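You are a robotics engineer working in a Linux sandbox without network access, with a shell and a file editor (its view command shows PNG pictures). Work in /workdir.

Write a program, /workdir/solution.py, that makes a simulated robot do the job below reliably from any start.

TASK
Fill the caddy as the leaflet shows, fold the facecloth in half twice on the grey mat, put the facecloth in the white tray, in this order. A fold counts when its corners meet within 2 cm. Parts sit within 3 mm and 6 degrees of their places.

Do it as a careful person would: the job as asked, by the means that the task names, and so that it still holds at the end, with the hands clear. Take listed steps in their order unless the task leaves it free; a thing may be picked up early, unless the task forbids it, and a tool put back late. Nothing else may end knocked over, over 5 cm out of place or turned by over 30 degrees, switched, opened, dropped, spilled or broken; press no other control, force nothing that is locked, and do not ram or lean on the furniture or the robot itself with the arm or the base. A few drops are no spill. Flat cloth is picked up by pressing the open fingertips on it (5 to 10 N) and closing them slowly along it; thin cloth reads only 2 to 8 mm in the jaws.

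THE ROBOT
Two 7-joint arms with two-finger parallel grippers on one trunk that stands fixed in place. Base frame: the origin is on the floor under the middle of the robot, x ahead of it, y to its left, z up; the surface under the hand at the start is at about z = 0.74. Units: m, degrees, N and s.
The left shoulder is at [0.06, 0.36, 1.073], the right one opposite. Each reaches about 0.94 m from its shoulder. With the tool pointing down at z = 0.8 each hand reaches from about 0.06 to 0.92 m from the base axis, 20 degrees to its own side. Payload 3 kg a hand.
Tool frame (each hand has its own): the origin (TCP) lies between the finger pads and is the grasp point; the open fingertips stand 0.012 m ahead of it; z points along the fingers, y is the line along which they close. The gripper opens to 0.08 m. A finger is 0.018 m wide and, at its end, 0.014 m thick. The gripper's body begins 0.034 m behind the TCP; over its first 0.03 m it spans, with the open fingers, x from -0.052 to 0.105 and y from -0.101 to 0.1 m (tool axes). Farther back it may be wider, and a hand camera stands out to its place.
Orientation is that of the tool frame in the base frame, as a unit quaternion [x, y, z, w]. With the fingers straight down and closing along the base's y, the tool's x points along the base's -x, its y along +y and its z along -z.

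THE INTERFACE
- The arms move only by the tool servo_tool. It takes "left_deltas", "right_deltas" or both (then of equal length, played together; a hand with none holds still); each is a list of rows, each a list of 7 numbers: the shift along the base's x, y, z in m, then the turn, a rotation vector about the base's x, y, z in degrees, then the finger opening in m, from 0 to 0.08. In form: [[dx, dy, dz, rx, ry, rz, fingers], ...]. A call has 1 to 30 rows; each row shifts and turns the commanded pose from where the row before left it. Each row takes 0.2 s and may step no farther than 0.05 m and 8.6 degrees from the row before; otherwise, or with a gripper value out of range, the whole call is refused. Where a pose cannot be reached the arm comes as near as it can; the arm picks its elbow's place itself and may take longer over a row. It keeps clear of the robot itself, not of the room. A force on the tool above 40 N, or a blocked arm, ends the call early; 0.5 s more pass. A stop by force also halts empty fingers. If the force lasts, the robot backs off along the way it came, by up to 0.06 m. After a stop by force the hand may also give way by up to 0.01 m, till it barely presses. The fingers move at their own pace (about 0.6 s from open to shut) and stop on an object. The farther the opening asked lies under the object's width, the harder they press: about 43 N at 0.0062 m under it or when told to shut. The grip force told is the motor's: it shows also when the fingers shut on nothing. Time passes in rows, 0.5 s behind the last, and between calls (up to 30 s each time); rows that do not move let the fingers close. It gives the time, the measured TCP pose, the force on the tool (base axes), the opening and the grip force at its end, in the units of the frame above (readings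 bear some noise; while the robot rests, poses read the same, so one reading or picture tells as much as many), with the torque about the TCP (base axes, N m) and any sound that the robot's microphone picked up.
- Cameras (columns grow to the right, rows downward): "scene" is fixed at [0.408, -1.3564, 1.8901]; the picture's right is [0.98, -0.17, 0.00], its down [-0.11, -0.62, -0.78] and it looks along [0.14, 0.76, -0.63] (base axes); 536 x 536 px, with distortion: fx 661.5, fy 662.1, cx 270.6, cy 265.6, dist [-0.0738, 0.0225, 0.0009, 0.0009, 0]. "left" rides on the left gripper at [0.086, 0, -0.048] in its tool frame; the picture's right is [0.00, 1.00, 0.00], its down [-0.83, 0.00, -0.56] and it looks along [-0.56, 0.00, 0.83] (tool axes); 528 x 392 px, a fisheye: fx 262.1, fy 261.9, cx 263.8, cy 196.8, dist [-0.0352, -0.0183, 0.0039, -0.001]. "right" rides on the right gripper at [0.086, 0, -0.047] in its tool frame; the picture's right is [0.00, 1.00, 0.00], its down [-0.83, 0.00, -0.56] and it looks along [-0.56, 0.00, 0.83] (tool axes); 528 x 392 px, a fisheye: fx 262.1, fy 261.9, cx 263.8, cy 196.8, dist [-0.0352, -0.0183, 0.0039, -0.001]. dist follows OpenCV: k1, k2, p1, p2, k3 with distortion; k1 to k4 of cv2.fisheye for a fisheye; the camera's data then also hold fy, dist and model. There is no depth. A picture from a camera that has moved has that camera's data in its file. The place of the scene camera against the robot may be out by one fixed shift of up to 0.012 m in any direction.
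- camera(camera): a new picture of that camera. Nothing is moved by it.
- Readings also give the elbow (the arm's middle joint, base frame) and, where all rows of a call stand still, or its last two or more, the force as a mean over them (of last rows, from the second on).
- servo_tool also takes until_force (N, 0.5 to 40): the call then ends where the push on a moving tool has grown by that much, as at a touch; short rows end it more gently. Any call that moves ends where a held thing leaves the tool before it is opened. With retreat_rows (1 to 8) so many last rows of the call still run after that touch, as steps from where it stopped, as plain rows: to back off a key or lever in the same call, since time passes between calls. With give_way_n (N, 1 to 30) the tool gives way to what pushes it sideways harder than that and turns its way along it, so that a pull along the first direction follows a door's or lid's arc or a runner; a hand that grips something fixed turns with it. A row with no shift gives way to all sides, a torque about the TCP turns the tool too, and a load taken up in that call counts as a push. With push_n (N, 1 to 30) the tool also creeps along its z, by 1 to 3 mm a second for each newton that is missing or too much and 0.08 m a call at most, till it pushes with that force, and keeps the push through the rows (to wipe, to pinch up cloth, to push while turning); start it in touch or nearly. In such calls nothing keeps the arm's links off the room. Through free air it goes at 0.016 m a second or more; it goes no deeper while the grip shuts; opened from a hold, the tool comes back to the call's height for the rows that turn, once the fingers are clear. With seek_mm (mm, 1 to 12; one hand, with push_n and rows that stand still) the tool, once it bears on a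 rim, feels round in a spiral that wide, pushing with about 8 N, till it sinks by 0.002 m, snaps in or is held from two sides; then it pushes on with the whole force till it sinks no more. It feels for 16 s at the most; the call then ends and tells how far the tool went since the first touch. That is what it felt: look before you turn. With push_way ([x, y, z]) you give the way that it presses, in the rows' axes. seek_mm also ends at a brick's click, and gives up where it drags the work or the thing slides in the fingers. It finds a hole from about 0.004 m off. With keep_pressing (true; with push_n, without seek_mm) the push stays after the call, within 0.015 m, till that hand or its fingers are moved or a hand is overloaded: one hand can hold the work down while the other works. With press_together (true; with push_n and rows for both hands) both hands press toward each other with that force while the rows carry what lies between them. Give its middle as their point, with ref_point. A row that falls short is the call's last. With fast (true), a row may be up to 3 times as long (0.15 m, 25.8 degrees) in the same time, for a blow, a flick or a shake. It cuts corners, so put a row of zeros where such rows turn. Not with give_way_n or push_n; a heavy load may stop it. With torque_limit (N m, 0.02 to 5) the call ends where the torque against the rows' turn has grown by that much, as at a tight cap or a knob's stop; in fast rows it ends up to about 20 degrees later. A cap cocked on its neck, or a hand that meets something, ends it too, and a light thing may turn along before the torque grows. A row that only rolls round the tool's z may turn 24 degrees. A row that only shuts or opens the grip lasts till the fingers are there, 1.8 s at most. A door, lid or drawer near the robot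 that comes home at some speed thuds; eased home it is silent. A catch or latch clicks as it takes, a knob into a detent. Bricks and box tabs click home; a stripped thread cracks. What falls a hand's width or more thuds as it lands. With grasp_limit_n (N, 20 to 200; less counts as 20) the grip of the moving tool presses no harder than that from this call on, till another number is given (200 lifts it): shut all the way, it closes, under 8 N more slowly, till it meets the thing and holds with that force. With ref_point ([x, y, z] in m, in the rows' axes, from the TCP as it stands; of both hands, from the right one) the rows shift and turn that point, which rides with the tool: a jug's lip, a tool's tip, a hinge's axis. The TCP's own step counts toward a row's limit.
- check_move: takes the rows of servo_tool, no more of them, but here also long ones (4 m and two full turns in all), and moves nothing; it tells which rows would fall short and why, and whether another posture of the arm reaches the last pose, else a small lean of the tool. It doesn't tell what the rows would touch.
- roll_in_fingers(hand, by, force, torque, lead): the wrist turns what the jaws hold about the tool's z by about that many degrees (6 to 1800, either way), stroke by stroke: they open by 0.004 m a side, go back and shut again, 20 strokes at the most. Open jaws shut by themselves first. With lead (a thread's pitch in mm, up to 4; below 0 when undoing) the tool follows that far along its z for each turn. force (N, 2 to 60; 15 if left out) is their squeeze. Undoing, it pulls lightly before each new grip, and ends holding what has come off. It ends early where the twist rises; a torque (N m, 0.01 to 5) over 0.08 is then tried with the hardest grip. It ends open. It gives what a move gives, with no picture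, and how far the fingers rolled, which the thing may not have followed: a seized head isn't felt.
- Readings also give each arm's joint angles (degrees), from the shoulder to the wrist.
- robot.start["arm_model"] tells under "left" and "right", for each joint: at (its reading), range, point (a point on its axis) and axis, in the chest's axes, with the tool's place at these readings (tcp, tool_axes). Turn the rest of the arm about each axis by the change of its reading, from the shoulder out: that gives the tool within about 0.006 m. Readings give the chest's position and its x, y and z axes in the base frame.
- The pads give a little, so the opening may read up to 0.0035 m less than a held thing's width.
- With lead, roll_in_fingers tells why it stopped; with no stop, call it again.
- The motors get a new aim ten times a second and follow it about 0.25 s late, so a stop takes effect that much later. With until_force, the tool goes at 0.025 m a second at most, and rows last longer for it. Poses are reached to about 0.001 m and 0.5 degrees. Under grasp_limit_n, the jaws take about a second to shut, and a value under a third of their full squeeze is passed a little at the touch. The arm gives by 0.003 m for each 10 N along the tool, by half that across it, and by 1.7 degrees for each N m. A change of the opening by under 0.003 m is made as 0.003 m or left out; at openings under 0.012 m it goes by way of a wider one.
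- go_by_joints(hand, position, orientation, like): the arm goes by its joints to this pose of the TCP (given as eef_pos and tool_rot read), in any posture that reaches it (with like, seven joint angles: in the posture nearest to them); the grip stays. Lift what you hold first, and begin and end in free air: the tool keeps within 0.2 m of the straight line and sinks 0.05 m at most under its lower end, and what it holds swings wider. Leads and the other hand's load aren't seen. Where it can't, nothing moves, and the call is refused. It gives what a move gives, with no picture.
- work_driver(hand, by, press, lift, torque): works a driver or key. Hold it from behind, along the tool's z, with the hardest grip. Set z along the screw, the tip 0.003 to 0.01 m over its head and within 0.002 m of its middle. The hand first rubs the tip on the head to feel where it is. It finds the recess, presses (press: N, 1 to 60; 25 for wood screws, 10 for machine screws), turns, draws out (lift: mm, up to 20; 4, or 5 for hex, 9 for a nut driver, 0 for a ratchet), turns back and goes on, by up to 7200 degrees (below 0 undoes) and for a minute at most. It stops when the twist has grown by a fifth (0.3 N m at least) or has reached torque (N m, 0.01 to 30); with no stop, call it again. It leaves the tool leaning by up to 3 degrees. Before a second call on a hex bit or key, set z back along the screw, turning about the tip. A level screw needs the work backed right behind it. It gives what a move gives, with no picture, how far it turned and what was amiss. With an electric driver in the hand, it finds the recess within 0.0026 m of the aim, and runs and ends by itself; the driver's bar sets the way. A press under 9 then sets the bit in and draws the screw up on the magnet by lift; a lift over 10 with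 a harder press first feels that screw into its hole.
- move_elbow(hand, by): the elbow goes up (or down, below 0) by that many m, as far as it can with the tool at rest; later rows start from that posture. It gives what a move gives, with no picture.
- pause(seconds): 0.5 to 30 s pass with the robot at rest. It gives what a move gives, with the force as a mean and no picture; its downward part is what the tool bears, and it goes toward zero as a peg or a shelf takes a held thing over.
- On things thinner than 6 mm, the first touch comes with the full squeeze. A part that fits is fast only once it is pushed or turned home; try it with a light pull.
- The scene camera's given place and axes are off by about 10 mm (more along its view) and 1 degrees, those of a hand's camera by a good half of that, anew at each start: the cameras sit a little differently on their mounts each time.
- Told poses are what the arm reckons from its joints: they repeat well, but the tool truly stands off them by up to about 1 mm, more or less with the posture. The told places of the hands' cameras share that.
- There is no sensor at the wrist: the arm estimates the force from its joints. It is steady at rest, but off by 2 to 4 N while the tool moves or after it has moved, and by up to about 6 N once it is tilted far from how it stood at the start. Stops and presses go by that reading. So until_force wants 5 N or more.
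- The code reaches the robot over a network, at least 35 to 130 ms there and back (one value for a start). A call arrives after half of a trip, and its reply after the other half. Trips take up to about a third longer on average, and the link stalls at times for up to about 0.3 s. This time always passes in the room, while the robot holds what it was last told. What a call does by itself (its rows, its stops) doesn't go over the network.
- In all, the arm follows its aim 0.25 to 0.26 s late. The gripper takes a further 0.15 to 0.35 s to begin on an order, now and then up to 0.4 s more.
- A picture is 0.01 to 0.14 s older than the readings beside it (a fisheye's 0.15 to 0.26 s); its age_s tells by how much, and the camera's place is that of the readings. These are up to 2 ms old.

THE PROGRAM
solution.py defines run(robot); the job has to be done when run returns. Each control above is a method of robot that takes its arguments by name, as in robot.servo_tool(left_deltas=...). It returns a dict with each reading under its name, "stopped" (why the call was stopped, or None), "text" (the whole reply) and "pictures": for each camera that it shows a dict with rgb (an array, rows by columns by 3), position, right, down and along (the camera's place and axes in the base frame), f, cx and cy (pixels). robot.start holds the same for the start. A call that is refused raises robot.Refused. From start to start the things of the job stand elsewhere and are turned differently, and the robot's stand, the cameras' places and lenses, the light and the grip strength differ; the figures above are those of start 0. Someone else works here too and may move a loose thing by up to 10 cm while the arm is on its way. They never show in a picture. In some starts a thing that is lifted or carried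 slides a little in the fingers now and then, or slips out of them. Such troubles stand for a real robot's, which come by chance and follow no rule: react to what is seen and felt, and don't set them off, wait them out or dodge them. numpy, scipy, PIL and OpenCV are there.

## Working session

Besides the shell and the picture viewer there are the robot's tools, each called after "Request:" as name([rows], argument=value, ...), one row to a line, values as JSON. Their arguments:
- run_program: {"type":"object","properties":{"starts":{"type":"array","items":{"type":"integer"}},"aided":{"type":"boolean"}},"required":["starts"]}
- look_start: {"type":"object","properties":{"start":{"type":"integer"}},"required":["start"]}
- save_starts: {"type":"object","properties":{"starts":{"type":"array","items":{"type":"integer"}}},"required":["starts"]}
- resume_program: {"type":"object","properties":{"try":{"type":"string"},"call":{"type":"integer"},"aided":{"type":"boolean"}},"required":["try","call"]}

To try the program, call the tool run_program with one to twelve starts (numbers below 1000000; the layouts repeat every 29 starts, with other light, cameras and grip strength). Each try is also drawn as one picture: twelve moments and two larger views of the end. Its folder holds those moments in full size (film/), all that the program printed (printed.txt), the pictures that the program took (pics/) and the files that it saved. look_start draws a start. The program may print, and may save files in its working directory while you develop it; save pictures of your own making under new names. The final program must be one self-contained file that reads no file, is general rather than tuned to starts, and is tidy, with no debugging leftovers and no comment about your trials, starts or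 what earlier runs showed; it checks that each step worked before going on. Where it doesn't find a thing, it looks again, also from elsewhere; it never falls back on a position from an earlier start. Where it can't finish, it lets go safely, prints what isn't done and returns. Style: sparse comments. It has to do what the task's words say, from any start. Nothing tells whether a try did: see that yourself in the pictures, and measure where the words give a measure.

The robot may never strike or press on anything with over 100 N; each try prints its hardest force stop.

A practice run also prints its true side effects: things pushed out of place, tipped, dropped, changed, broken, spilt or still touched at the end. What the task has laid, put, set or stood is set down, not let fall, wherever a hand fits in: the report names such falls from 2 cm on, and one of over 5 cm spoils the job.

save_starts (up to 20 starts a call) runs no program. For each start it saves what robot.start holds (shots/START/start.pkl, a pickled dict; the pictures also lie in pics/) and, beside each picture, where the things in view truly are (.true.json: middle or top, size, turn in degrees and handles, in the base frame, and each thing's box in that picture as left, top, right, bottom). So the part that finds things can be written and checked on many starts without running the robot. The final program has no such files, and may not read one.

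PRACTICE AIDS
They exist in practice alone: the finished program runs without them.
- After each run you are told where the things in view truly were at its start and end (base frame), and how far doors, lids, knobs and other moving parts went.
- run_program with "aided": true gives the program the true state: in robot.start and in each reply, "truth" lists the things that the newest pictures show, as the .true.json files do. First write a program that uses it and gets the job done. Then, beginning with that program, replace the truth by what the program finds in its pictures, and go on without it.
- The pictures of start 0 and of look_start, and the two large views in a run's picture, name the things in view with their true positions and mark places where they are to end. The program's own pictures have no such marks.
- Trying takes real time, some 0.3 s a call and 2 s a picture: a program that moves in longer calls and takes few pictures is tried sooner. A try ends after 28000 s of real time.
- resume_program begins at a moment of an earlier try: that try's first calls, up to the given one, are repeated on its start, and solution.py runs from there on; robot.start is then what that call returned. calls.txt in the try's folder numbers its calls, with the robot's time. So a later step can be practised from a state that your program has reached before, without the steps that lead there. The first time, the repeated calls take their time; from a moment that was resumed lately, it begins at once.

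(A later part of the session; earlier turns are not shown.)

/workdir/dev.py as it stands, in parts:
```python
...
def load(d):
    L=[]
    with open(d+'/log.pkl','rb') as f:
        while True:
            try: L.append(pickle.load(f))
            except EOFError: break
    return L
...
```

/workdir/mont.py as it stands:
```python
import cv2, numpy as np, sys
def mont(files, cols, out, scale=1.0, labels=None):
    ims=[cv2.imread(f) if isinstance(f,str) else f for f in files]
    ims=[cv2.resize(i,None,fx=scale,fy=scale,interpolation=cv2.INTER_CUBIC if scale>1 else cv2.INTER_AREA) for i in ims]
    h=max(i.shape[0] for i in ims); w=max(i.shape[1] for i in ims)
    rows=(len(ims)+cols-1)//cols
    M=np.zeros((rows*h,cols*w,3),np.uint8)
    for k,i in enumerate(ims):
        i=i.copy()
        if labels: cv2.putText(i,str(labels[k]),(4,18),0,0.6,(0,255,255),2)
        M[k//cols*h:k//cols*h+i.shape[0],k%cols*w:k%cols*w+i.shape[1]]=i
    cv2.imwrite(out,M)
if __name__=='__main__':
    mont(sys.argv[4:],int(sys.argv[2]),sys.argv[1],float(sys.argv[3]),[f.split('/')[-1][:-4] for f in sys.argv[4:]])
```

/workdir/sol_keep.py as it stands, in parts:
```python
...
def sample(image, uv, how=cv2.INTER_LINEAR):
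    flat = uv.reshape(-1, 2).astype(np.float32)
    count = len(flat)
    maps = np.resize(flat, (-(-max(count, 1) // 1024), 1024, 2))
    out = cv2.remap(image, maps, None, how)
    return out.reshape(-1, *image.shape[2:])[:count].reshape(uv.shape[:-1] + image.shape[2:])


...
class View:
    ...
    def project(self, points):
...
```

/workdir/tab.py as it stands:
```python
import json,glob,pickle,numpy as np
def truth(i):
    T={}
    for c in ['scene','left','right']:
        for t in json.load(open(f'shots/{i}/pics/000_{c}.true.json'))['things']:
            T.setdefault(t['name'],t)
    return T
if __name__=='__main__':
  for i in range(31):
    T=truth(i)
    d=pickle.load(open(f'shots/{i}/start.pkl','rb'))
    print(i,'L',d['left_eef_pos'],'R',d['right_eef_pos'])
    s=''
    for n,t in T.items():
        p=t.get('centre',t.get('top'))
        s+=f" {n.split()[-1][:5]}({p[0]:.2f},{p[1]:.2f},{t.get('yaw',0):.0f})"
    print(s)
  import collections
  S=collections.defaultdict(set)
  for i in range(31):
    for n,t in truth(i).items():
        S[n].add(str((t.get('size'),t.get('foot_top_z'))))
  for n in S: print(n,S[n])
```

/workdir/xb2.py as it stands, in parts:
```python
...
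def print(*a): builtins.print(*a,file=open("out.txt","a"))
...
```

View /workdir/v/m.png

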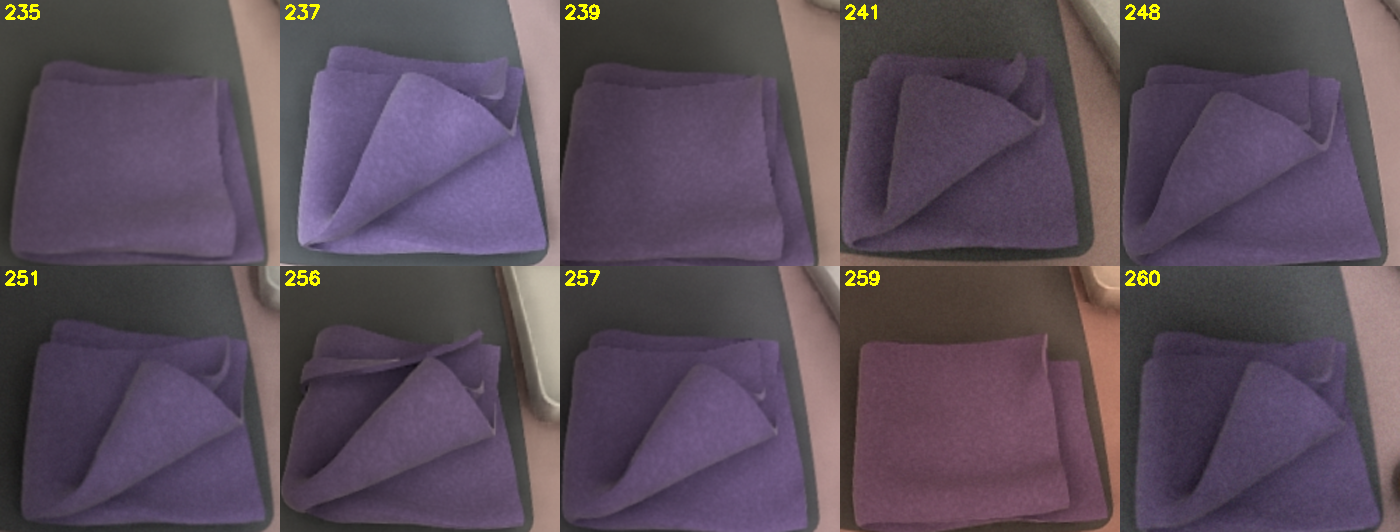

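```bash
cd /workdir && python3 sd.py 64 67 75 | grep -v "^ *$" | grep -v "^     \[" | sed 's/\[[co] [^]]*\]//g' | cut -c1-150; for r in 064 067 075; do grep -h "^V = " runs/${r}_*/solution.py | head -1 | cut -c1-200; done
cat > t37.py <<'E'
from dev import *
import glob
ims=[];lab=[]
for r in sys.argv[3:]:
  for d in sorted(glob.glob(f'runs/{r}_*'),key=lambda d:int(d.split('start')[1])):
    L=load(d); ls=[x for x in L if x['tag']==sys.argv[2]]
    if sys.argv[2]=='outline':
        ls=[x for x in ls if any(t['name']=='facecloth' and t['lies_open']<0.4 for t in x['truth'] or [])]
    if not ls: continue
    ims.append(np.ascontiguousarray(ls[0]['pic']['rgb'][::-1,::-1,::-1][120:330,155:375])); lab.append(d.split('start')[1])
mont(ims,min(10,len(ims)),'v/m.png',float(sys.argv[1]),lab)
E
python3 t37.py 0.6 outline 064 067 075 078 081 082
```

```text
61 bite:.036,short:.048,grip:(0,-.006),drag:(0,1),L:.07 L2,-3 R13,-3 ==(3,-2)(14,-3)(7,-17) M18 t81
     ==(5,4)(15,2)(12,-11) M17 t02
     !!ouble: the facecloth does not lie neatly
63 bite:.036,short:.048,grip:(.042,-.018),drag:(1,0),L:.12 L3,-3 R9,-3 ==(6,68)(9,-3)(-3,47) M71 t91
     ==(47,50)(8,-9)(31,36) M70 t06 !!ouble: the facecloth does not lie neatly
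65 bite:.036,short:.048,grip:(-.04,-.004),drag:(-1,.6),L:.12 L3,-4 R13,-4 ==(3,2)(14,-3)(3,-14) M16 t88
     !! all layers of the facecloth were caught ==(-1,3)(14,-2)(0,-12) M17 t85
     !! all layers of the facecloth were caught ==(-6,2)(15,-1)(-5,-13) M23 t84
     !! all layers of the facecloth were caught ==(-12,0)(14,0)(-12,-14) M30 t84
     !! all layers of the facecloth were caught ==(-14,0)(14,1)(-35,-11) M50 t91
     !! all layers of the facecloth were caught ==(-14,0)(13,1)(-34,-13) M49 t90
     !! all la
67 bite:.032,short:.042,grip:(0,-.006),drag:(0,1),L:.07 L1,-3 R12,-3 ==(-7,21)(11,-1)(3,-7) M30 t89
     ==(-10,7)(11,6)(3,-9) M21 t13
     !!ouble: the facecloth does not lie neatly
74 bite:.032,short:.042,grip:(.042,-.018),drag:(1,0),L:.12 L3,-3 R12,-3 ==(0,16)(12,-3)(6,-8) M25 t87
     !!ror: cannot convert float NaN to integer
77 bite:.032,short:.042,grip:(-.04,-.004),drag:(-1,.6),L:.12 L3,-3 R13,-3 ==(-3,12)(13,-2)(7,-12) M26 t85
     ==(9,13)(12,-8)(7,-12) M25 t88
     !!ouble: the facecloth does not lie neatly
82 bite:.036,short:.048,grip:(0,-.006),drag:(0,1),L:.07,br:.001 L5,-3 R13,-3 ==(0,-4)(13,-1)(3,-19) M21 t90
     ==(4,9)(13,6)(5,-9) M18 t07
     !!ouble: the facecloth does not lie neatly
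83 bite:.036,short:.048,grip:(.042,-.018),drag:(1,0),L:.12,br:.001 L6,-3 R15,-3 ==(3,1)(15,-2)(7,-13) M15 t90
     ==(8,9)(19,6)(15,-2) M20 t82
85 bite:.036,short:.048,grip:(-.04,-.004),drag:(-1,.6),L:.12,br:.001 L3,-2 R15,-2 ==(4,67)(14,-2)(0,45) M70 t91
     !! all layers of the facecloth were caught ==(4,66)(14,-3)(-5,44) M70 t83
     !! all layers of the facecloth were caught ==(5,67)(11,-4)(-3,44) M71 t85
     !! all layers of the facecloth were caught ==(10,68)(11,-3)(2,45) M71 t83
     !! all layers of the facecloth were caught ==(16,70)(12,-4)(6,46) M74 t82
     !! all layers of the facecloth were caught ==(18,71)(14,-4)(7,47) M75 t83
     !! all l
90 bl:.005,br:.007 L0,-6 R6,-5 ==(-6,2)(7,-5)(-3,-9) M15 t87
     ==(13,0)(25,-5)(17,-8) M25 t99
92 bl:.007,br:.007,bite:.04,short:.056,w:.06 L1,-5 R8,-3 ==(-8,5)(8,-4)(-6,-7) M18 t87
     ==(0,8)(11,-2)(1,-12) M20 t98
     !!ouble: the facecloth does not lie neatly
94 bl:.005,br:.0045,bite:.044,short:.061,uf:6 L3,-3 R16,-3 ==(3,20)(15,-3)(5,2) M26 t83
     ==(42,-2)(47,-22)(42,-18) M52 t85 !!ouble: the facecloth does not lie neatly
96 bl:.007,br:.009,w:.06 L2,-19 R-29,-18 ==(-23,-8)(-26,-19)(-16,-6) M32 t82
     ==(-17,-18)(-17,-28)(-14,-12) M33 t78
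100 bl:.005,br:.007,bite:.04,short:.056,uf:6 L2,-4 R7,-4 ==(-9,-4)(6,-3)(-8,-16) M19 t86
     ==(-5,-1)(8,-2)(-9,-13) M20 t95
     !!ouble: the facecloth does not lie neatly
103 bl:.007,br:.007,bite:.044,short:.061 L4,-4 R10,-4 ==(-3,8)(11,-4)(2,-10) M19 t81
     ==(-3,9)(11,2)(6,-7) M18 t80
106 bl:.005,br:.0045,uf:6 L2,-1 R11,-2 ==(-2,4)(12,-1)(1,-12) M16 t91
     ==(11,-21)(19,-27)(6,-37) M37 t81
111 bl:.007,br:.009,bite:.04,short:.056 L4,-20 R-29,-18 ==(-19,-3)(-27,-20)(-14,-3) M34 t85
     ==(-22,-8)(-22,-25)(-18,-7) M33 t86
112 bl:.005,br:.007,bite:.044,short:.061,w:.06 L2,-4 R11,-4 ==(-3,9)(11,-3)(1,-9) M18 t82
     ==(-1,9)(13,3)(9,-5) M17 t81
114 bl:.007,br:.007 L4,-4 R15,-3 ==(4,10)(14,-3)(9,-4) M16 t90
     !!th>.Trouble: the facecloth was not found
119  L1,-4 R9,-3 ==(3,0)(10,-2)(3,-14) M14 t80
     !!eType' object has no attribute 'corners'
121  L0,-3 R17,-2 ==(14,13)(16,-2)(11,-1) M19 t76
     !!147.7 TROUBLE the facecloth has moved ==(14,13)(16,-2)(11,-1) M19 t76
     !!164.2 TROUBLE the facecloth has moved ==(14,13)(16,-2)(11,-1) M19 t76
     !!180.7 TROUBLE the facecloth has moved ==(14,13)(16,-2)(11,-1) M19 t76
     !!197.2 TROUBLE the facecloth has moved ==(14,13)(16,-2)(11,-1) M19 t76
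     !!213.8 TROUBLE the facecloth has moved ==(14,13)(16,-2)(11,-1) M19 t76
     !!230.2 TROUBLE the facecloth has moved ==(14,13)(16,-2)(11,-1) M19 t76
     !!2
123  L3,-3 R14,-3 !!UBLE the end of the facecloth was missed L0,-4 R14,-3 ==(11,14)(13,-3)(11,0) M18 t77
     !!eType' object has no attribute 'corners'
125  L2,-4 R12,-4 ==(2,-3)(12,-4)(6,-16) M17 t80
     !!132.5 TROUBLE the facecloth has moved ==(2,-3)(12,-4)(6,-16) M17 t80
     !!148.6 TROUBLE the facecloth has moved ==(2,-3)(12,-4)(6,-16) M17 t80
     !!164.6 TROUBLE the facecloth has moved ==(2,-3)(12,-4)(6,-16) M17 t80
     !!180.6 TROUBLE the facecloth has moved ==(2,-3)(12,-4)(6,-16) M17 t80
     !!196.6 TROUBLE the facecloth has moved ==(2,-3)(12,-4)(6,-16) M17 t80
     !!212.7 TROUBLE the facecloth has moved ==(2,-3)(12,-4)(6,-16) M17 t80
     !!228.8 TR
129  L3,-18 R-28,-17 ==(-7,5)(-27,-18)(-7,-7) M32 t85
     !!163.2 TROUBLE the facecloth has moved ==(-7,5)(-27,-18)(-7,-7) M32 t85
     !!180.2 TROUBLE the facecloth has moved ==(-7,5)(-27,-18)(-7,-7) M32 t85
     !!197.1 TROUBLE the facecloth has moved ==(-7,5)(-27,-18)(-7,-7) M32 t85
     !!214.1 TROUBLE the facecloth has moved ==(-7,5)(-27,-18)(-7,-7) M32 t85
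     !!231.1 TROUBLE the facecloth has moved ==(-7,5)(-27,-18)(-7,-7) M32 t85
     !!248.1 TROUBLE the facecloth has moved ==(-7,5)(-27,-18)(-7,-7) M32 t8
132  L4,-5 R16,-5 ==(10,23)(16,-4)(13,2) M28 t81
     !!eType' object has no attribute 'corners'
135  L1,-4 R10,-3 !!UBLE the end of the facecloth was missed L1,-4 R10,-3 !!UBLE the end of the facecloth was missed L1,-4 R10,-3 ==(2,-2)(10,-4)(0,-1
     !!167.7 TROUBLE the facecloth has moved ==(2,-2)(10,-4)(0,-14) M14 t89
     !!184.1 TROUBLE the facecloth has moved ==(2,-2)(10,-4)(0,-14) M14 t89
     !!200.6 TROUBLE the facecloth has moved ==(2,-2)(10,-4)(0,-14) M14 t89
     !!217.0 TROUBLE the facecloth has moved ==(2,-2)(10,-4)(0,-14) M14 t89
     !!233.6 TROUBLE the facecloth has moved ==(2,-2)(1
140  L1,-3 R12,-2 ==(7,4)(12,-2)(6,-14) M18 t90
     !!eType' object has no attribute 'corners'
141  L0,-3 R12,-3 ==(10,10)(12,-3)(8,-8) M18 t91
     !!eType' object has no attribute 'corners'
143  L1,-6 R6,-5 !!UBLE the end of the facecloth was missed L-2,-10 R6,-5 ==(9,38)(6,-5)(3,4) M43 t87
     !!175.3 TROUBLE the facecloth has moved ==(9,38)(6,-5)(3,4) M43 t87
     !!191.8 TROUBLE the facecloth has moved ==(9,38)(6,-5)(3,4) M43 t87
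     !!eType' object has no attribute 'corners'
144  L-1,-4 R10,-3 ==(5,0)(11,-3)(7,-15) M17 t79
     !!191.1 TROUBLE the facecloth has moved ==(5,0)(11,-3)(7,-15) M17 t79
     !!207.6 TROUBLE the facecloth has moved ==(5,0)(11,-3)(7,-15) M17 t79
     !!224.3 TROUBLE the facecloth has moved ==(5,0)(11,-3)(7,-15) M17 t79
     !!240.8 TROUBLE the facecloth has moved ==(5,0)(11,-3)(7,-15) M17 t79
     !!257.4 TROUBLE the facecloth has moved ==(5,0)(11,-3)(7,-15) M17 t79
     !!274.1 TROUBLE the facecloth has moved !!rouble: the facecloth could not be taken
V = dict(sy=0.01, bl=0.002, br=0.0045, bite=0.036, short=0.018, ddx=0.001, dx=0.035, tl=15, zend=0.774, grip=(0.0, -0.006), drag=(0, 1), L=0.07, f=12, w=0.07)
V = dict(sy=0.01, bl=0.002, br=0.0045, bite=0.036, short=0.051, ddx=0.0, uf=10, dx=0.035, tl=15, zend=0.774, grip=(0.042, -0.018), drag=(1, 0), L=0.12, f=12, w=0.07)
V = dict(sy=0.01, bl=0.005, br=0.006, bite=0.036, short=0.051, ddx=0.004, uf=10, dx=0.035, tl=15, zend=0.774, lean=-12, te=0.04)
```

View /workdir/v/m.png

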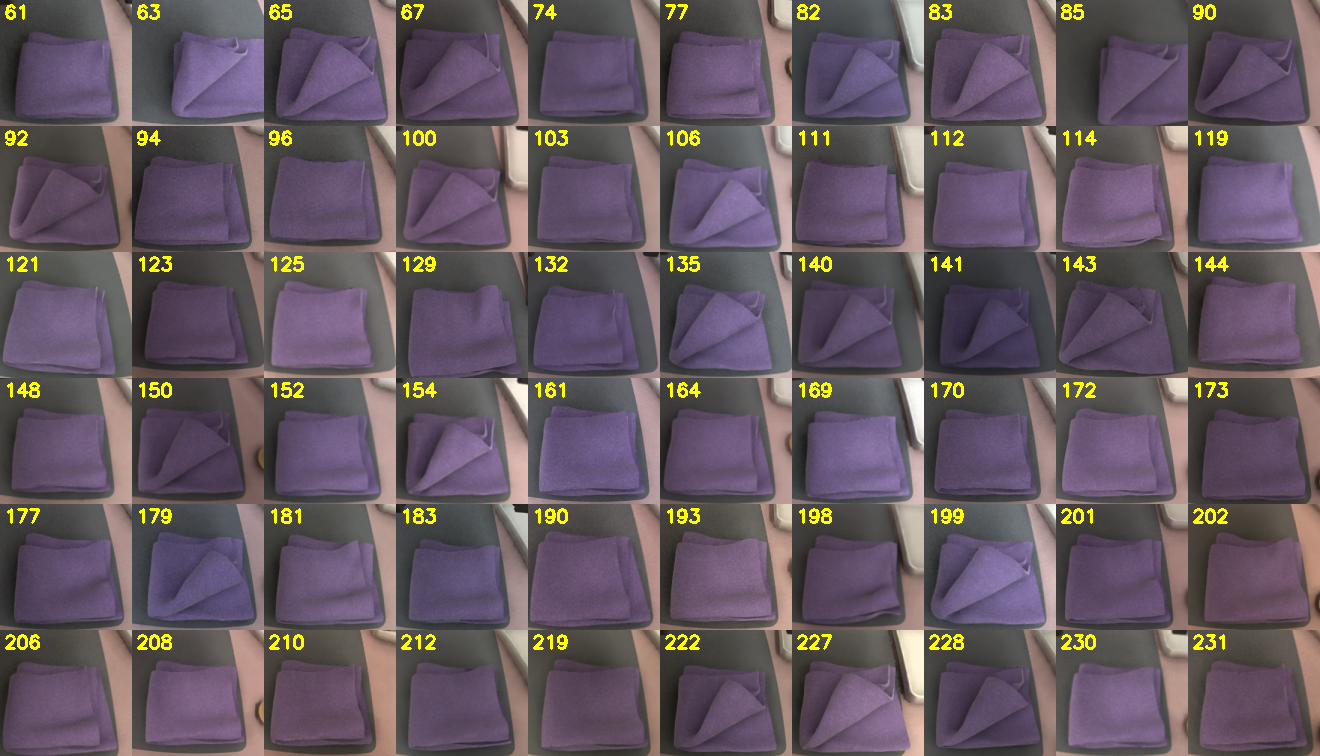

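```bash
cd /workdir && cp -r src src_old3 && cat dev.py | head -40; cat > t41.py <<'E'
from dev import *
import glob
for d in sorted(glob.glob('runs/083_*'))+sorted(glob.glob('runs/063_*')):
    L=load(d); l=[x for x in L if x['tag']=='outline'][-1]; v=view(l); m=l['things']['mat'][0]
    o=[]
    for y in np.arange(-0.2,0.21,0.1):
        xs=np.arange(m[0]-0.26,m[0]-0.172,0.0005); P=np.c_[xs,0*xs+y,0*xs+0.74]; uv=v.project(P)
        s=sample(v.share['pink'],uv); c=sample(v.clear,uv,cv2.INTER_NEAREST)
        k=np.argmax(np.cumsum((s-0.5)[::-1])); o.append(round((xs[::-1][k]-m[0])*1000) if c.all() else None)
    print(d[-8:],np.round(m[:2],3),o,np.round(v.p,2))
E
python3 t41.py
```

```text
import glob,pickle,sys,time,json
exec(''.join(open(f).read() for f in sorted(glob.glob('/workdir/src/*.py'))))
from mont import mont
from tab import truth as truth0
NAMES={'bottle':'hand mist bottle','jar':'cotton pad jar','block':'buffer block','tub':'hand balm tub','bowl':'finger bowl','dropper':'cuticle oil dropper','brush':'scrubbing brush','lid':'wooden jar lid','caddy':'manicure caddy','mat':'grey mat','tray':'tray'}
def mkview(l,eye):
    h=l['cam']; st=l['st']
    v=View(l['pic'],eye,(np.array(st[h+'_eef_pos']),Rot.from_quat(st[h+'_tool_rot'])),st[h+'_opening']); v.tag=l['tag']; return v
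def truths(d,L):
    T=truth0(int(d.split('start')[1])%29)
    for l in L:
        for t in l.get('truth') or []: T.setdefault(t['name'],t)
    return T
def tthing(T,n):
    t=T[NAMES[n]]; c=t.get('centre',t.get('top')); return Thing(n,at(c,t['foot_top_z'][0] if 'foot_top_z' in t else TABLE),spin(t['yaw']+(90 if n=='mat' else 0)))
def draw(v,things,others=(),S=3,reach=3,box=None,pad=15):
    im=cv2.resize(v.rgb[...,::-1].astype(np.uint8),None,fx=S,fy=S,interpolation=cv2.INTER_CUBIC)
    hid=cv2.resize(v.clear,None,fx=S,fy=S,interpolation=cv2.INTER_NEAREST)==0; im[hid,0]=im[hid,0]//2+100
    sc=v.paint([*things,*others]); A=[]
    for t in things:
        for pc in t.pieces:
            _,uv,n=v.contour(t,pc); A.append(uv)
            for u in uv: cv2.circle(im,tuple(np.round((u+.5)*S-.5).astype(int).tolist()),0,(0,0,255),-1)
        loc,uv,n,k=v.edges(t,sc,reach)
        for u in uv: cv2.circle(im,tuple(np.round((u+.5)*S-.5).astype(int).tolist()),1,(0,255,0),-1)
    if box is None:
        A=np.vstack(A); box=[*(A.min(0)-pad).clip(0),*(A.max(0)+pad)]
    b=(np.array(box)*S).astype(int); im=im[b[1]:b[3],b[0]:b[2]]
    return cv2.rotate(np.ascontiguousarray(im),cv2.ROTATE_180)
np.set_printoptions(precision=2,suppress=True,linewidth=200)
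def trace(*a): print(*a)
def load(d):
    L=[]
    with open(d+'/log.pkl','rb') as f:
        while True:
            try: L.append(pickle.load(f))
            except EOFError: break
    return L
def lview(L,i):
    l=L[i]; eye=Eye(); eye.error,eye.table=L[-1]['eye'][l['cam']]; return mkview(l,eye)Traceback (most recent call last):
  File "/workdir/t41.py", line 4, in <module>
    L=load(d); l=[x for x in L if x['tag']=='outline'][-1]; v=view(l); m=l['things']['mat'][0]
                                                              ^^^^
NameError: name 'view' is not defined. Did you mean: 'View'?
```

```bash
cd /workdir; ls; wc -l src/*.py; cat src/60_cloth.py
```

```text
__pycache__
ba.py
ba2.py
cam.py
col.py
corr0L.npy
crop.py
dev.py
ed.py
last.sh
mk.sh
mkx.py
mkx2.py
mont.py
pics
r1.py
r2.py
runs
sc.py
sd.py
shots
show.py
showm.py
sideview.py
sm.py
sol_keep.py
solution.py
src
src_old1
src_old2
src_old3
start0
sv.py
sv2.py
sv3.py
t.py
t1.py
t10.py
t11.py
t12.py
t13.py
t14.py
t15.py
t16.py
t17.py
t18.py
t19.py
t2.py
t20.py
t21.py
t22.py
t23.py
t24.py
t3.py
t30.py
t31.py
t32.py
t33.py
t34.py
t35.py
t36.py
t37.py
t4.py
t40.py
t41.py
t5.py
t6.py
t7.py
t8.py
t9.py
tab.py
tail.py
tr.py
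trace.py
tv.py
tv2.py
v
vw.py
x1.py
x10.py
x2.py
x3.py
x4.py
x5.py
x6.py
x7.py
x8.py
x9.py
xb2.py
xbase.py
xc.py
xcloth.py
xkey.py
xo.py
xs.py
xs0.py
  148 src/10_shapes.py
  219 src/20_vision.py
  114 src/25_search.py
  121 src/30_arms.py
  103 src/40_plan.py
  184 src/45_bench.py
  259 src/50_caddy.py
   63 src/55_outline.py
  301 src/60_cloth.py
    8 src/90_run.py
 1520 total


# By the number of folds: the size of the cloth's outline and the heights of its corners.
CLOTH = {0: ((0.284, 0.301), (0.744, 0.744, 0.744, 0.744)),
         1: ((0.148, 0.303), (0.748, 0.748, 0.748, 0.746)),
         2: ((0.15, 0.16), (0.755, 0.753, 0.753, 0.755))}
AHEAD = heading(0)
PRESS = {'push_way': [0, 0, -1]}
TOW = 0.815
V = dict(sy=0.01, bl=0.003, br=0.003, ll=15, lr=15, il=0.018, ir=0.018, wl=0, wr=0, slack=0.003, w=0.055, stop=3, bite=0.036, short=0.05, ddx=0.004, uf=10, dx=0.035, tl=15, zend=0.774, lean=-12, te=0.04, zr=0.85, rs=0.05, sb=0.042, sz=0.765, sx=0.03)


def towing(p, course, most=35):
    """The right hand's pose as it leads the cloth, leaning towards its shoulder as far as the reach demands."""
    q, inward = leaning(attitude(course + 90), heading(course), V['lean']), unit((shoulder('right') - p)[:2])
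    extra = next((lean for lean in range(most) if spare_reach('right', p, leaning(q, inward, lean)) > 0.004), most)
    return p, leaning(q, inward, extra), None


class Folder:
    """Folds the facecloth and lays it in the tray."""

    def __init__(self, bench):
        self.bench, self.arms = bench, bench.arms
        self.centre, self.folds, self.course = bench.mat.p[:2], 0, 90

    def outline(self):
        """Look down on the cloth, from more sides if need be, and tell from its size how often it is folded."""
        views = []
        for yaw in (0, 60, -60, 0):
            height, back = (0.93, 0.01) if self.folds and len(views) != 1 else (1.0, 0.066)
            views.append(self.bench.view_from('right', at(self.centre - heading(yaw) * back, height), yaw))
            rough = rough_patch(views, self.centre, 0.747)
            if not rough:
                continue
            self.centre = rough.middle
            self.folds = min(CLOTH, key=lambda folds: abs(np.log(rough.size.prod() / np.prod(CLOTH[folds][0]))))
            patch, count = traced_patch(rough, views, CLOTH[self.folds][1])
            if count == 4:
                trace('outline', self.folds, np.round(patch.corners * 1000, 1).tolist(), patch.size * 1000, patch.yaw)
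                truth_cloth(self.folds)
                return patch
        raise Trouble('the facecloth was not found')

    def look_again(self, patch, hands):
        """The outline as the hands see it from close by; raises if the cloth has been moved."""
        near, count = traced_patch(patch, [self.arms.look(hand) for hand in hands], CLOTH[self.folds][1])
        trace('near', count, np.round((near.corners - patch.corners) * 1000, 1).tolist())
        if not any(0 < shift < 0.012 for shift in np.linalg.norm(near.corners - patch.corners, axis=1)):
            raise Trouble('the facecloth has moved')
        return near

    def hover(self, poses, opening):
        arms = self.arms
        arms.travel({hand: [(at(arms.aim[hand][0], max(arms.aim[hand][0][2], CRUISE)), None, None),
                            (at(p, CRUISE), q, opening), (p, None, None)] for hand, (p, q) in poses.items()},
                    rest=2, grasp_limit_n=200)

    def press(self, places, force):
        """Set the open fingertips on the cloth."""
        self.arms.travel({hand: [(p + 0.02 * UP, None, None)] for hand, p in places.items()})
        self.arms.travel({hand: [(p, None, None)] for hand, p in places.items()}, step=0.01)
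        self.arms.move(dict.fromkeys(places, [(None, None, None)] * 6), push_n=force, **PRESS)

    def pinch(self, places, force):
        """Press on the cloth and gather it between the fingers."""
        self.press(places, force)
        closing = [(None, None, opening) for opening in np.linspace(self.arms.asked['right'], 0, 11)[1:]]
        self.arms.move(dict.fromkeys(places, closing), rest=3, push_n=force, **PRESS)
        self.arms.move(dict.fromkeys(places, [(None, None, 0)]), rest=2)

    def unpinch(self, hands, width):
        """Spread the gathered cloth flat again and lift the hands off it."""
        arms = self.arms
        arms.move(dict.fromkeys(hands, [(None, None, 0)] * 4), push_n=V['uf'], **PRESS)
        opening = [(None, None, opening) for opening in np.linspace(0.025, width + 0.004, 9)]
        arms.move(dict.fromkeys(hands, opening), rest=3, push_n=V['uf'], **PRESS)
        arms.move({hand: [(arms.aim[hand][0] + 0.07 * UP, None, None)] for hand in hands}, step=0.015)

    def holds(self, hands, least):
        trace('holds', [self.arms.opening(hand) for hand in hands])
        return all(self.arms.opening(hand) > least for hand in hands)

    def is_crowded(self, patch):
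        """Whether the sides of the flat cloth are too near other things, or too far off, for both hands."""
        others = self.bench.others()
        sides = np.vstack([np.linspace(*patch.corners[pair], 20) for pair in ([0, 3], [1, 2])])
        hands = [attitude(patch.yaw + 90 * SIDE[hand]).apply(hand_points(0.055))
                 + at(patch.ends[hand] - SIDE[hand] * 0.018 * patch.left, 0.755) for hand in HANDS]
        return (gap(np.c_[sides, np.full(len(sides), 0.745)], others).min() < 0.005
                or gap(np.vstack(hands), others).min() < 0.012
                or min(spare_reach(hand, at(patch.ends[hand], 0.755), attitude()) for hand in HANDS) < 0.01)

    def drag(self, hand, start, end, yaw, turn, opening):
        """Press the fingertips on the flat cloth and draw it along."""
        self.hover({hand: (at(start, 0.85), attitude(yaw))}, opening)
        self.press({hand: at(start, 0.766)}, 8)
        self.arms.go(hand, at(end, self.arms.aim[hand][0][2]), attitude(yaw + turn), step=0.005, push_n=8, **PRESS)
        self.arms.shift(hand, 0.07 * UP, step=0.015)

    def arrange(self, patch):
        """Give the flat cloth room, or draw a ruck out of one of its sides; gives whether there was any need."""
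        if self.is_crowded(patch):
            self.centre = self.bench.mat.p[:2] + (0, -0.005)
            self.drag('right', patch.middle, self.centre, patch.yaw, -patch.yaw, 0.07)
            return True
        for hand, corner, side in zip(HANDS, patch.corners, patch.sides[::2]):
            missing = CLOTH[0][0][0] - side
            if missing > 0.005:
                start = corner + 0.045 * patch.ahead - 0.025 * SIDE[hand] * patch.left
                self.bench.park('right' if hand == 'left' else 'left')
                self.drag(hand, start, start - (missing + 0.004) * patch.ahead, patch.yaw + 90 * SIDE[hand], 0, 0.02)
                return True
        return False

    def first_fold(self, patch):
        """Lift the cloth by the middles of its sides, so that it hangs in two, and lay it down toward the robot."""
        arms, mat = self.arms, self.bench.mat

        def grips(patch):
            return {hand: patch.ends[hand] - SIDE[hand] * V['i' + hand[0]] * patch.left + V['b' + hand[0]] * patch.ahead
                    for hand in HANDS}

        for hand in HANDS[::-1]:
            p = grips(patch)[hand] + 0.04 * SIDE[hand] * patch.left
            self.hover({hand: (at(p, 0.9), attitude(patch.yaw + 90 * SIDE[hand] + V['w' + hand[0]]))}, V['w'])
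        self.hover({hand: (at(p, 0.82), None) for hand, p in grips(patch).items()}, V['w'])
        places = grips(self.look_again(patch, HANDS))
        self.pinch({hand: at(p, 0.766) for hand, p in places.items()}, 9)
        if not self.holds(HANDS, 0.002):
            self.unpinch(HANDS, 0.055)
            raise Trouble('the facecloth was missed')
        arms.travel({hand: [(at(p - SIDE[hand] * V['slack'] * patch.left, 0.9), None, None)] for hand, p in places.items()},
                    step=0.012)
        half = np.linalg.norm(places['left'] - places['right']) / 2 - V['slack']

        def laying(hand, share):
            p = mat.p[:2] + (0.137 * share - 0.15, V['sy'] + SIDE[hand] * half)
            q = leaning(attitude(90 * SIDE[hand] + V['w' + hand[0]]), -AHEAD, V['l' + hand[0]] * max(0, 1 - 1.25 * share))
            return at(p, 0.772 + 0.1195 * share), q, None

        arms.travel({hand: [laying(hand, 1)] for hand in HANDS}, step=0.015, rest=3)
        peek(self, 'right', 'hang', 0)
        arms.travel({hand: [laying(hand, share) for share in np.linspace(1, 0, 9)[1:]] for hand in HANDS},
                    step=0.012, rest=2)
        arms.move(dict.fromkeys(HANDS, [(None, None, 0.035)]), rest=2)
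        arms.move({hand: [(arms.aim[hand][0] + (-0.02, 0, 0.06), None, None)] for hand in HANDS}, step=0.015)
        self.centre, self.folds = mat.p[:2] + (-0.045, 0.01), 1

    def scoop(self, hand, patch, place, q, openings):
        """Set one finger on the cloth and the other beyond its edge, and close so that the first stays in place."""
        arms, start = self.arms, place(openings[0])
        self.hover({hand: (start + 0.08 * UP, q)}, openings[0])
        self.look_again(patch, [hand])
        arms.travel({hand: [(start + 0.03 * UP, None, None)]})
        arms.go(hand, start, step=0.006, rest=2)
        arms.move({hand: [(place(now), None, then) for now, then in zip([*openings, 0], [*openings[1:], 0, 0])]}, rest=3)
        arms.go(hand, opening=0, rest=1)
        peek(self, hand, 'clamp', patch.yaw)

    def second_fold(self, patch):
        """Take the left end by its edge and turn it over onto the right end."""
        arms, left, bite = self.arms, patch.left, V['bite']
        edge = patch.ends['left'] + V['dx'] * patch.ahead
        end = patch.ends['right'] + V['short'] * left + (V['dx'] + V['ddx']) * patch.ahead
        openings = np.arange(bite + 0.006, 0.011, -0.004)

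        def scooping(opening):
            half = max(opening, 0.008) / 2
            return at(edge + left * (half + 0.0025 - bite), 0.75 + 0.122 * half)

        def turning_over(angle, pitch):
            start = scooping(0)[:2]
            z = 0.758 + (V['zend'] - 0.758) * angle / np.pi + 0.1 * np.sin(angle)
            lean = 7 - (7 + V['tl']) * np.clip((angle - 0.17) / 2.27, 0, 1)
            q = leaning(attitude(patch.yaw, pitch), left, lean)
            return at(start + (end - start) * (1 - np.cos(angle)) / 2, z), q, None

        def spare(hand, pitch):
            first, last = turning_over(0, pitch), turning_over(np.pi, pitch)
            return min(spare_reach(hand, scooping(openings[0]), first[1]), spare_reach(hand, *last[:2]), 0.006)

        hand, pitch = max(((hand, pitch) for pitch in range(0, 16, 3) for hand in HANDS[::-1]), key=lambda way: spare(*way))
        trace('scoop', hand, pitch, spare(hand, pitch))
        arc = [turning_over(angle, pitch) for angle in np.radians([5, *range(15, 151, 15), 162, 172, 180])]
        if hand == 'left':
            self.bench.park('right')
        self.scoop(hand, patch, scooping, arc[0][1], openings)
        arms.move({hand: arc[:2]}, step=0.02, rest=1)
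        if not self.holds([hand], 0.004):
            arms.move({hand: [arc[0], (None, None, 0.045)]}, step=0.01, rest=3)
            raise Trouble('the end of the facecloth was missed')
        arms.travel({hand: arc[2:]}, step=0.02, rest=2)
        peek(self, hand, 'over', patch.yaw)
        arms.go(hand, opening=0.035, rest=3)
        arms.shift(hand, at(-0.03 * left, 0.04), step=0.012)
        self.centre, self.folds, self.course = patch.middle - 0.075 * left, 2, patch.yaw + 90

    def way_to_tray(self):
        """Poses that lead the trailing cloth round to a wall of the tray, and those that lead it in."""
        tray = self.bench.tray

        def way(final):
            course, along, poses = self.course, heading(final), []
            centre = tray.p[:2] + V['sx'] * heading(final - 90)
            lacking = -spare_reach('right', *towing(at(centre + V['te'] * along, 0.77), final, 0)[:2])
            centre += unit((shoulder('right') - tray.p)[:2]) * np.clip(lacking + 0.005, 0, 0.012)
            cloth = self.arms.aim['right'][0][:2] - 0.042 * heading(course)
            for _ in range(150):
                poses.append(towing(at(cloth + 0.042 * heading(course), TOW), course))
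                before = (centre - cloth) @ along
                turn = wrap(bearing(centre - along * min(before - 0.05, 0.16) - cloth) + 60) - 60 - course
                if before < 0.04 or (before < 0.15 and abs(turn) < 30):
                    break
                course += np.clip(turn, -6, 6)
                cloth = cloth + heading(course) * (0.008 if abs(turn) < 6 else 0.004)
            inside = [towing(at(centre + (V['te'] - short) * along, z), final)
                      for short, z in ((0.1, V['zr']), (V['rs'], V['zr']), (0.01, 0.782), (0, 0.77))]
            return poses, inside, abs(final - course) + 0.3 * len(poses) + 2000 * max(0, lacking)

        finals = [final for final in wrap(tray.yaw, 90) + np.arange(-180, 1, 90) if -140 < final < 10]
        return min(map(way, finals), key=lambda found: found[2])[:2]

    def into_tray(self, patch):
        """Take all layers at the second fold and draw the cloth over the rim: hung up, its layers would slide apart."""
        arms, bench = self.arms, self.bench
        bench.track_tray([bench.view_from('right', at(bench.tray.p + (-0.06, 0.03, 0), 0.95))])
        self.course += wrap(patch.yaw - self.course, 90)
        ahead = heading(self.course)
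        edge = max((patch.corners + np.roll(patch.corners, 1, axis=0)) / 2, key=lambda middle: middle @ ahead)
        edge = edge + V['sx'] * heading(self.course - 90)

        def scooping(opening):
            half = max(opening, 0.016) / 2
            return at(edge + ahead * (half - V['sb']), V['sz'] - 0.242 * half)

        self.scoop('right', patch, scooping, leaning(attitude(self.course + 90), ahead, 14), np.arange(V['sb'] + 0.013, 0.02, -0.004))
        if not self.holds(['right'], 0.009):
            arms.go('right', scooping(0.055), opening=0.055, rest=3)
            raise Trouble('not all layers of the facecloth were caught')
        for _ in range(3):
            (outside, inside), aimed = self.way_to_tray(), bench.tray.p
            trace('way', len(outside), [(round(yaw_of('right', q)), round(np.degrees(np.arccos(min(1, -q.apply(UP)[2]))))) for _, q, _ in outside[-1:] + inside[::3]])
            try:
                arms.travel({'right': outside}, step=0.012, rest=1)
            finally:
                self.centre = arms.aim['right'][0][:2]
                self.course = yaw_of('right', arms.aim['right'][1]) - 90
            bench.track_tray([arms.look('right')])
            trace('tray', (bench.tray.p - aimed) * 1000, bench.tray.support)
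            if np.linalg.norm(bench.tray.p - aimed) < 0.01:
                break
        self.centre = bench.tray.p[:2]
        peek(self, 'right', 'entry', self.course - 90, False)
        arms.travel({'right': inside}, step=0.008)
        peek(self, 'right', 'laid', yaw_of('right', inside[-1][1]) - 180)
        arms.go('right', opening=0.04, rest=4)
        arms.shift('right', at(0.005 * heading(self.course), 0.05), step=0.01)

    def let_go(self):
        """Lay down what the hands still hold, in the tray or on the mat."""
        arms, bench = self.arms, self.bench
        holding = [hand for hand in HANDS if arms.asked[hand] == 0]
        for hand in holding:
            p = arms.aim[hand][0]
            if np.linalg.norm((p - bench.tray.p)[:2]) > 0.06 and abs(p - bench.mat.p)[:2].max() > 0.17:
                arms.move({hand: [(at(p, 0.96), None, None), (at(bench.mat.p, 0.96), attitude(), None)]}, step=0.02)
        if holding:
            arms.move({hand: [(at(arms.aim[hand][0], 0.77), None, None)] for hand in holding}, step=0.005, until_force=7)
            arms.move(dict.fromkeys(holding, [(None, None, 0.05)]), rest=3)

    def is_in_tray(self):
        tray = self.bench.tray
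        if np.linalg.norm(self.centre - tray.p[:2]) > 0.05:
            return False
        views = [self.bench.view_from('right', at(tray.p[:2] - 0.02 * heading(yaw), 0.93), yaw) for yaw in (0, 50)]
        patch = rough_patch(views, tray.p, 0.755)
        self.bench.track_tray(views)
        trace('outline', 2, np.round(patch.corners * 1000, 1).tolist(), patch.size * 1000, patch.yaw, 'IN', (patch.middle - tray.p[:2]) * 1000, tray.yaw)
        truth_cloth(2)
        return bool(patch) and np.linalg.norm(patch.middle - tray.p[:2]) < 0.03

    def fold_and_stow(self):
        bench = self.bench
        for attempt in range(12):
            bench.park('left')
            if self.arms.is_twisted('right'):
                bench.park('right')
            if self.is_in_tray():
                return
            patch = self.outline()
            if self.folds >= V['stop']: return
            if abs(patch.sides - np.tile(CLOTH[self.folds][0], 2)).max() > 0.03:
                raise Trouble('the facecloth does not lie neatly')
            try:
                if self.folds or attempt > 4 or not self.arrange(patch):
                    (self.first_fold, self.second_fold, self.into_tray)[self.folds](patch)
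            except Trouble as trouble:
                trace('TROUBLE', trouble)
                self.let_go()
        raise Trouble('the facecloth could not be taken')
```

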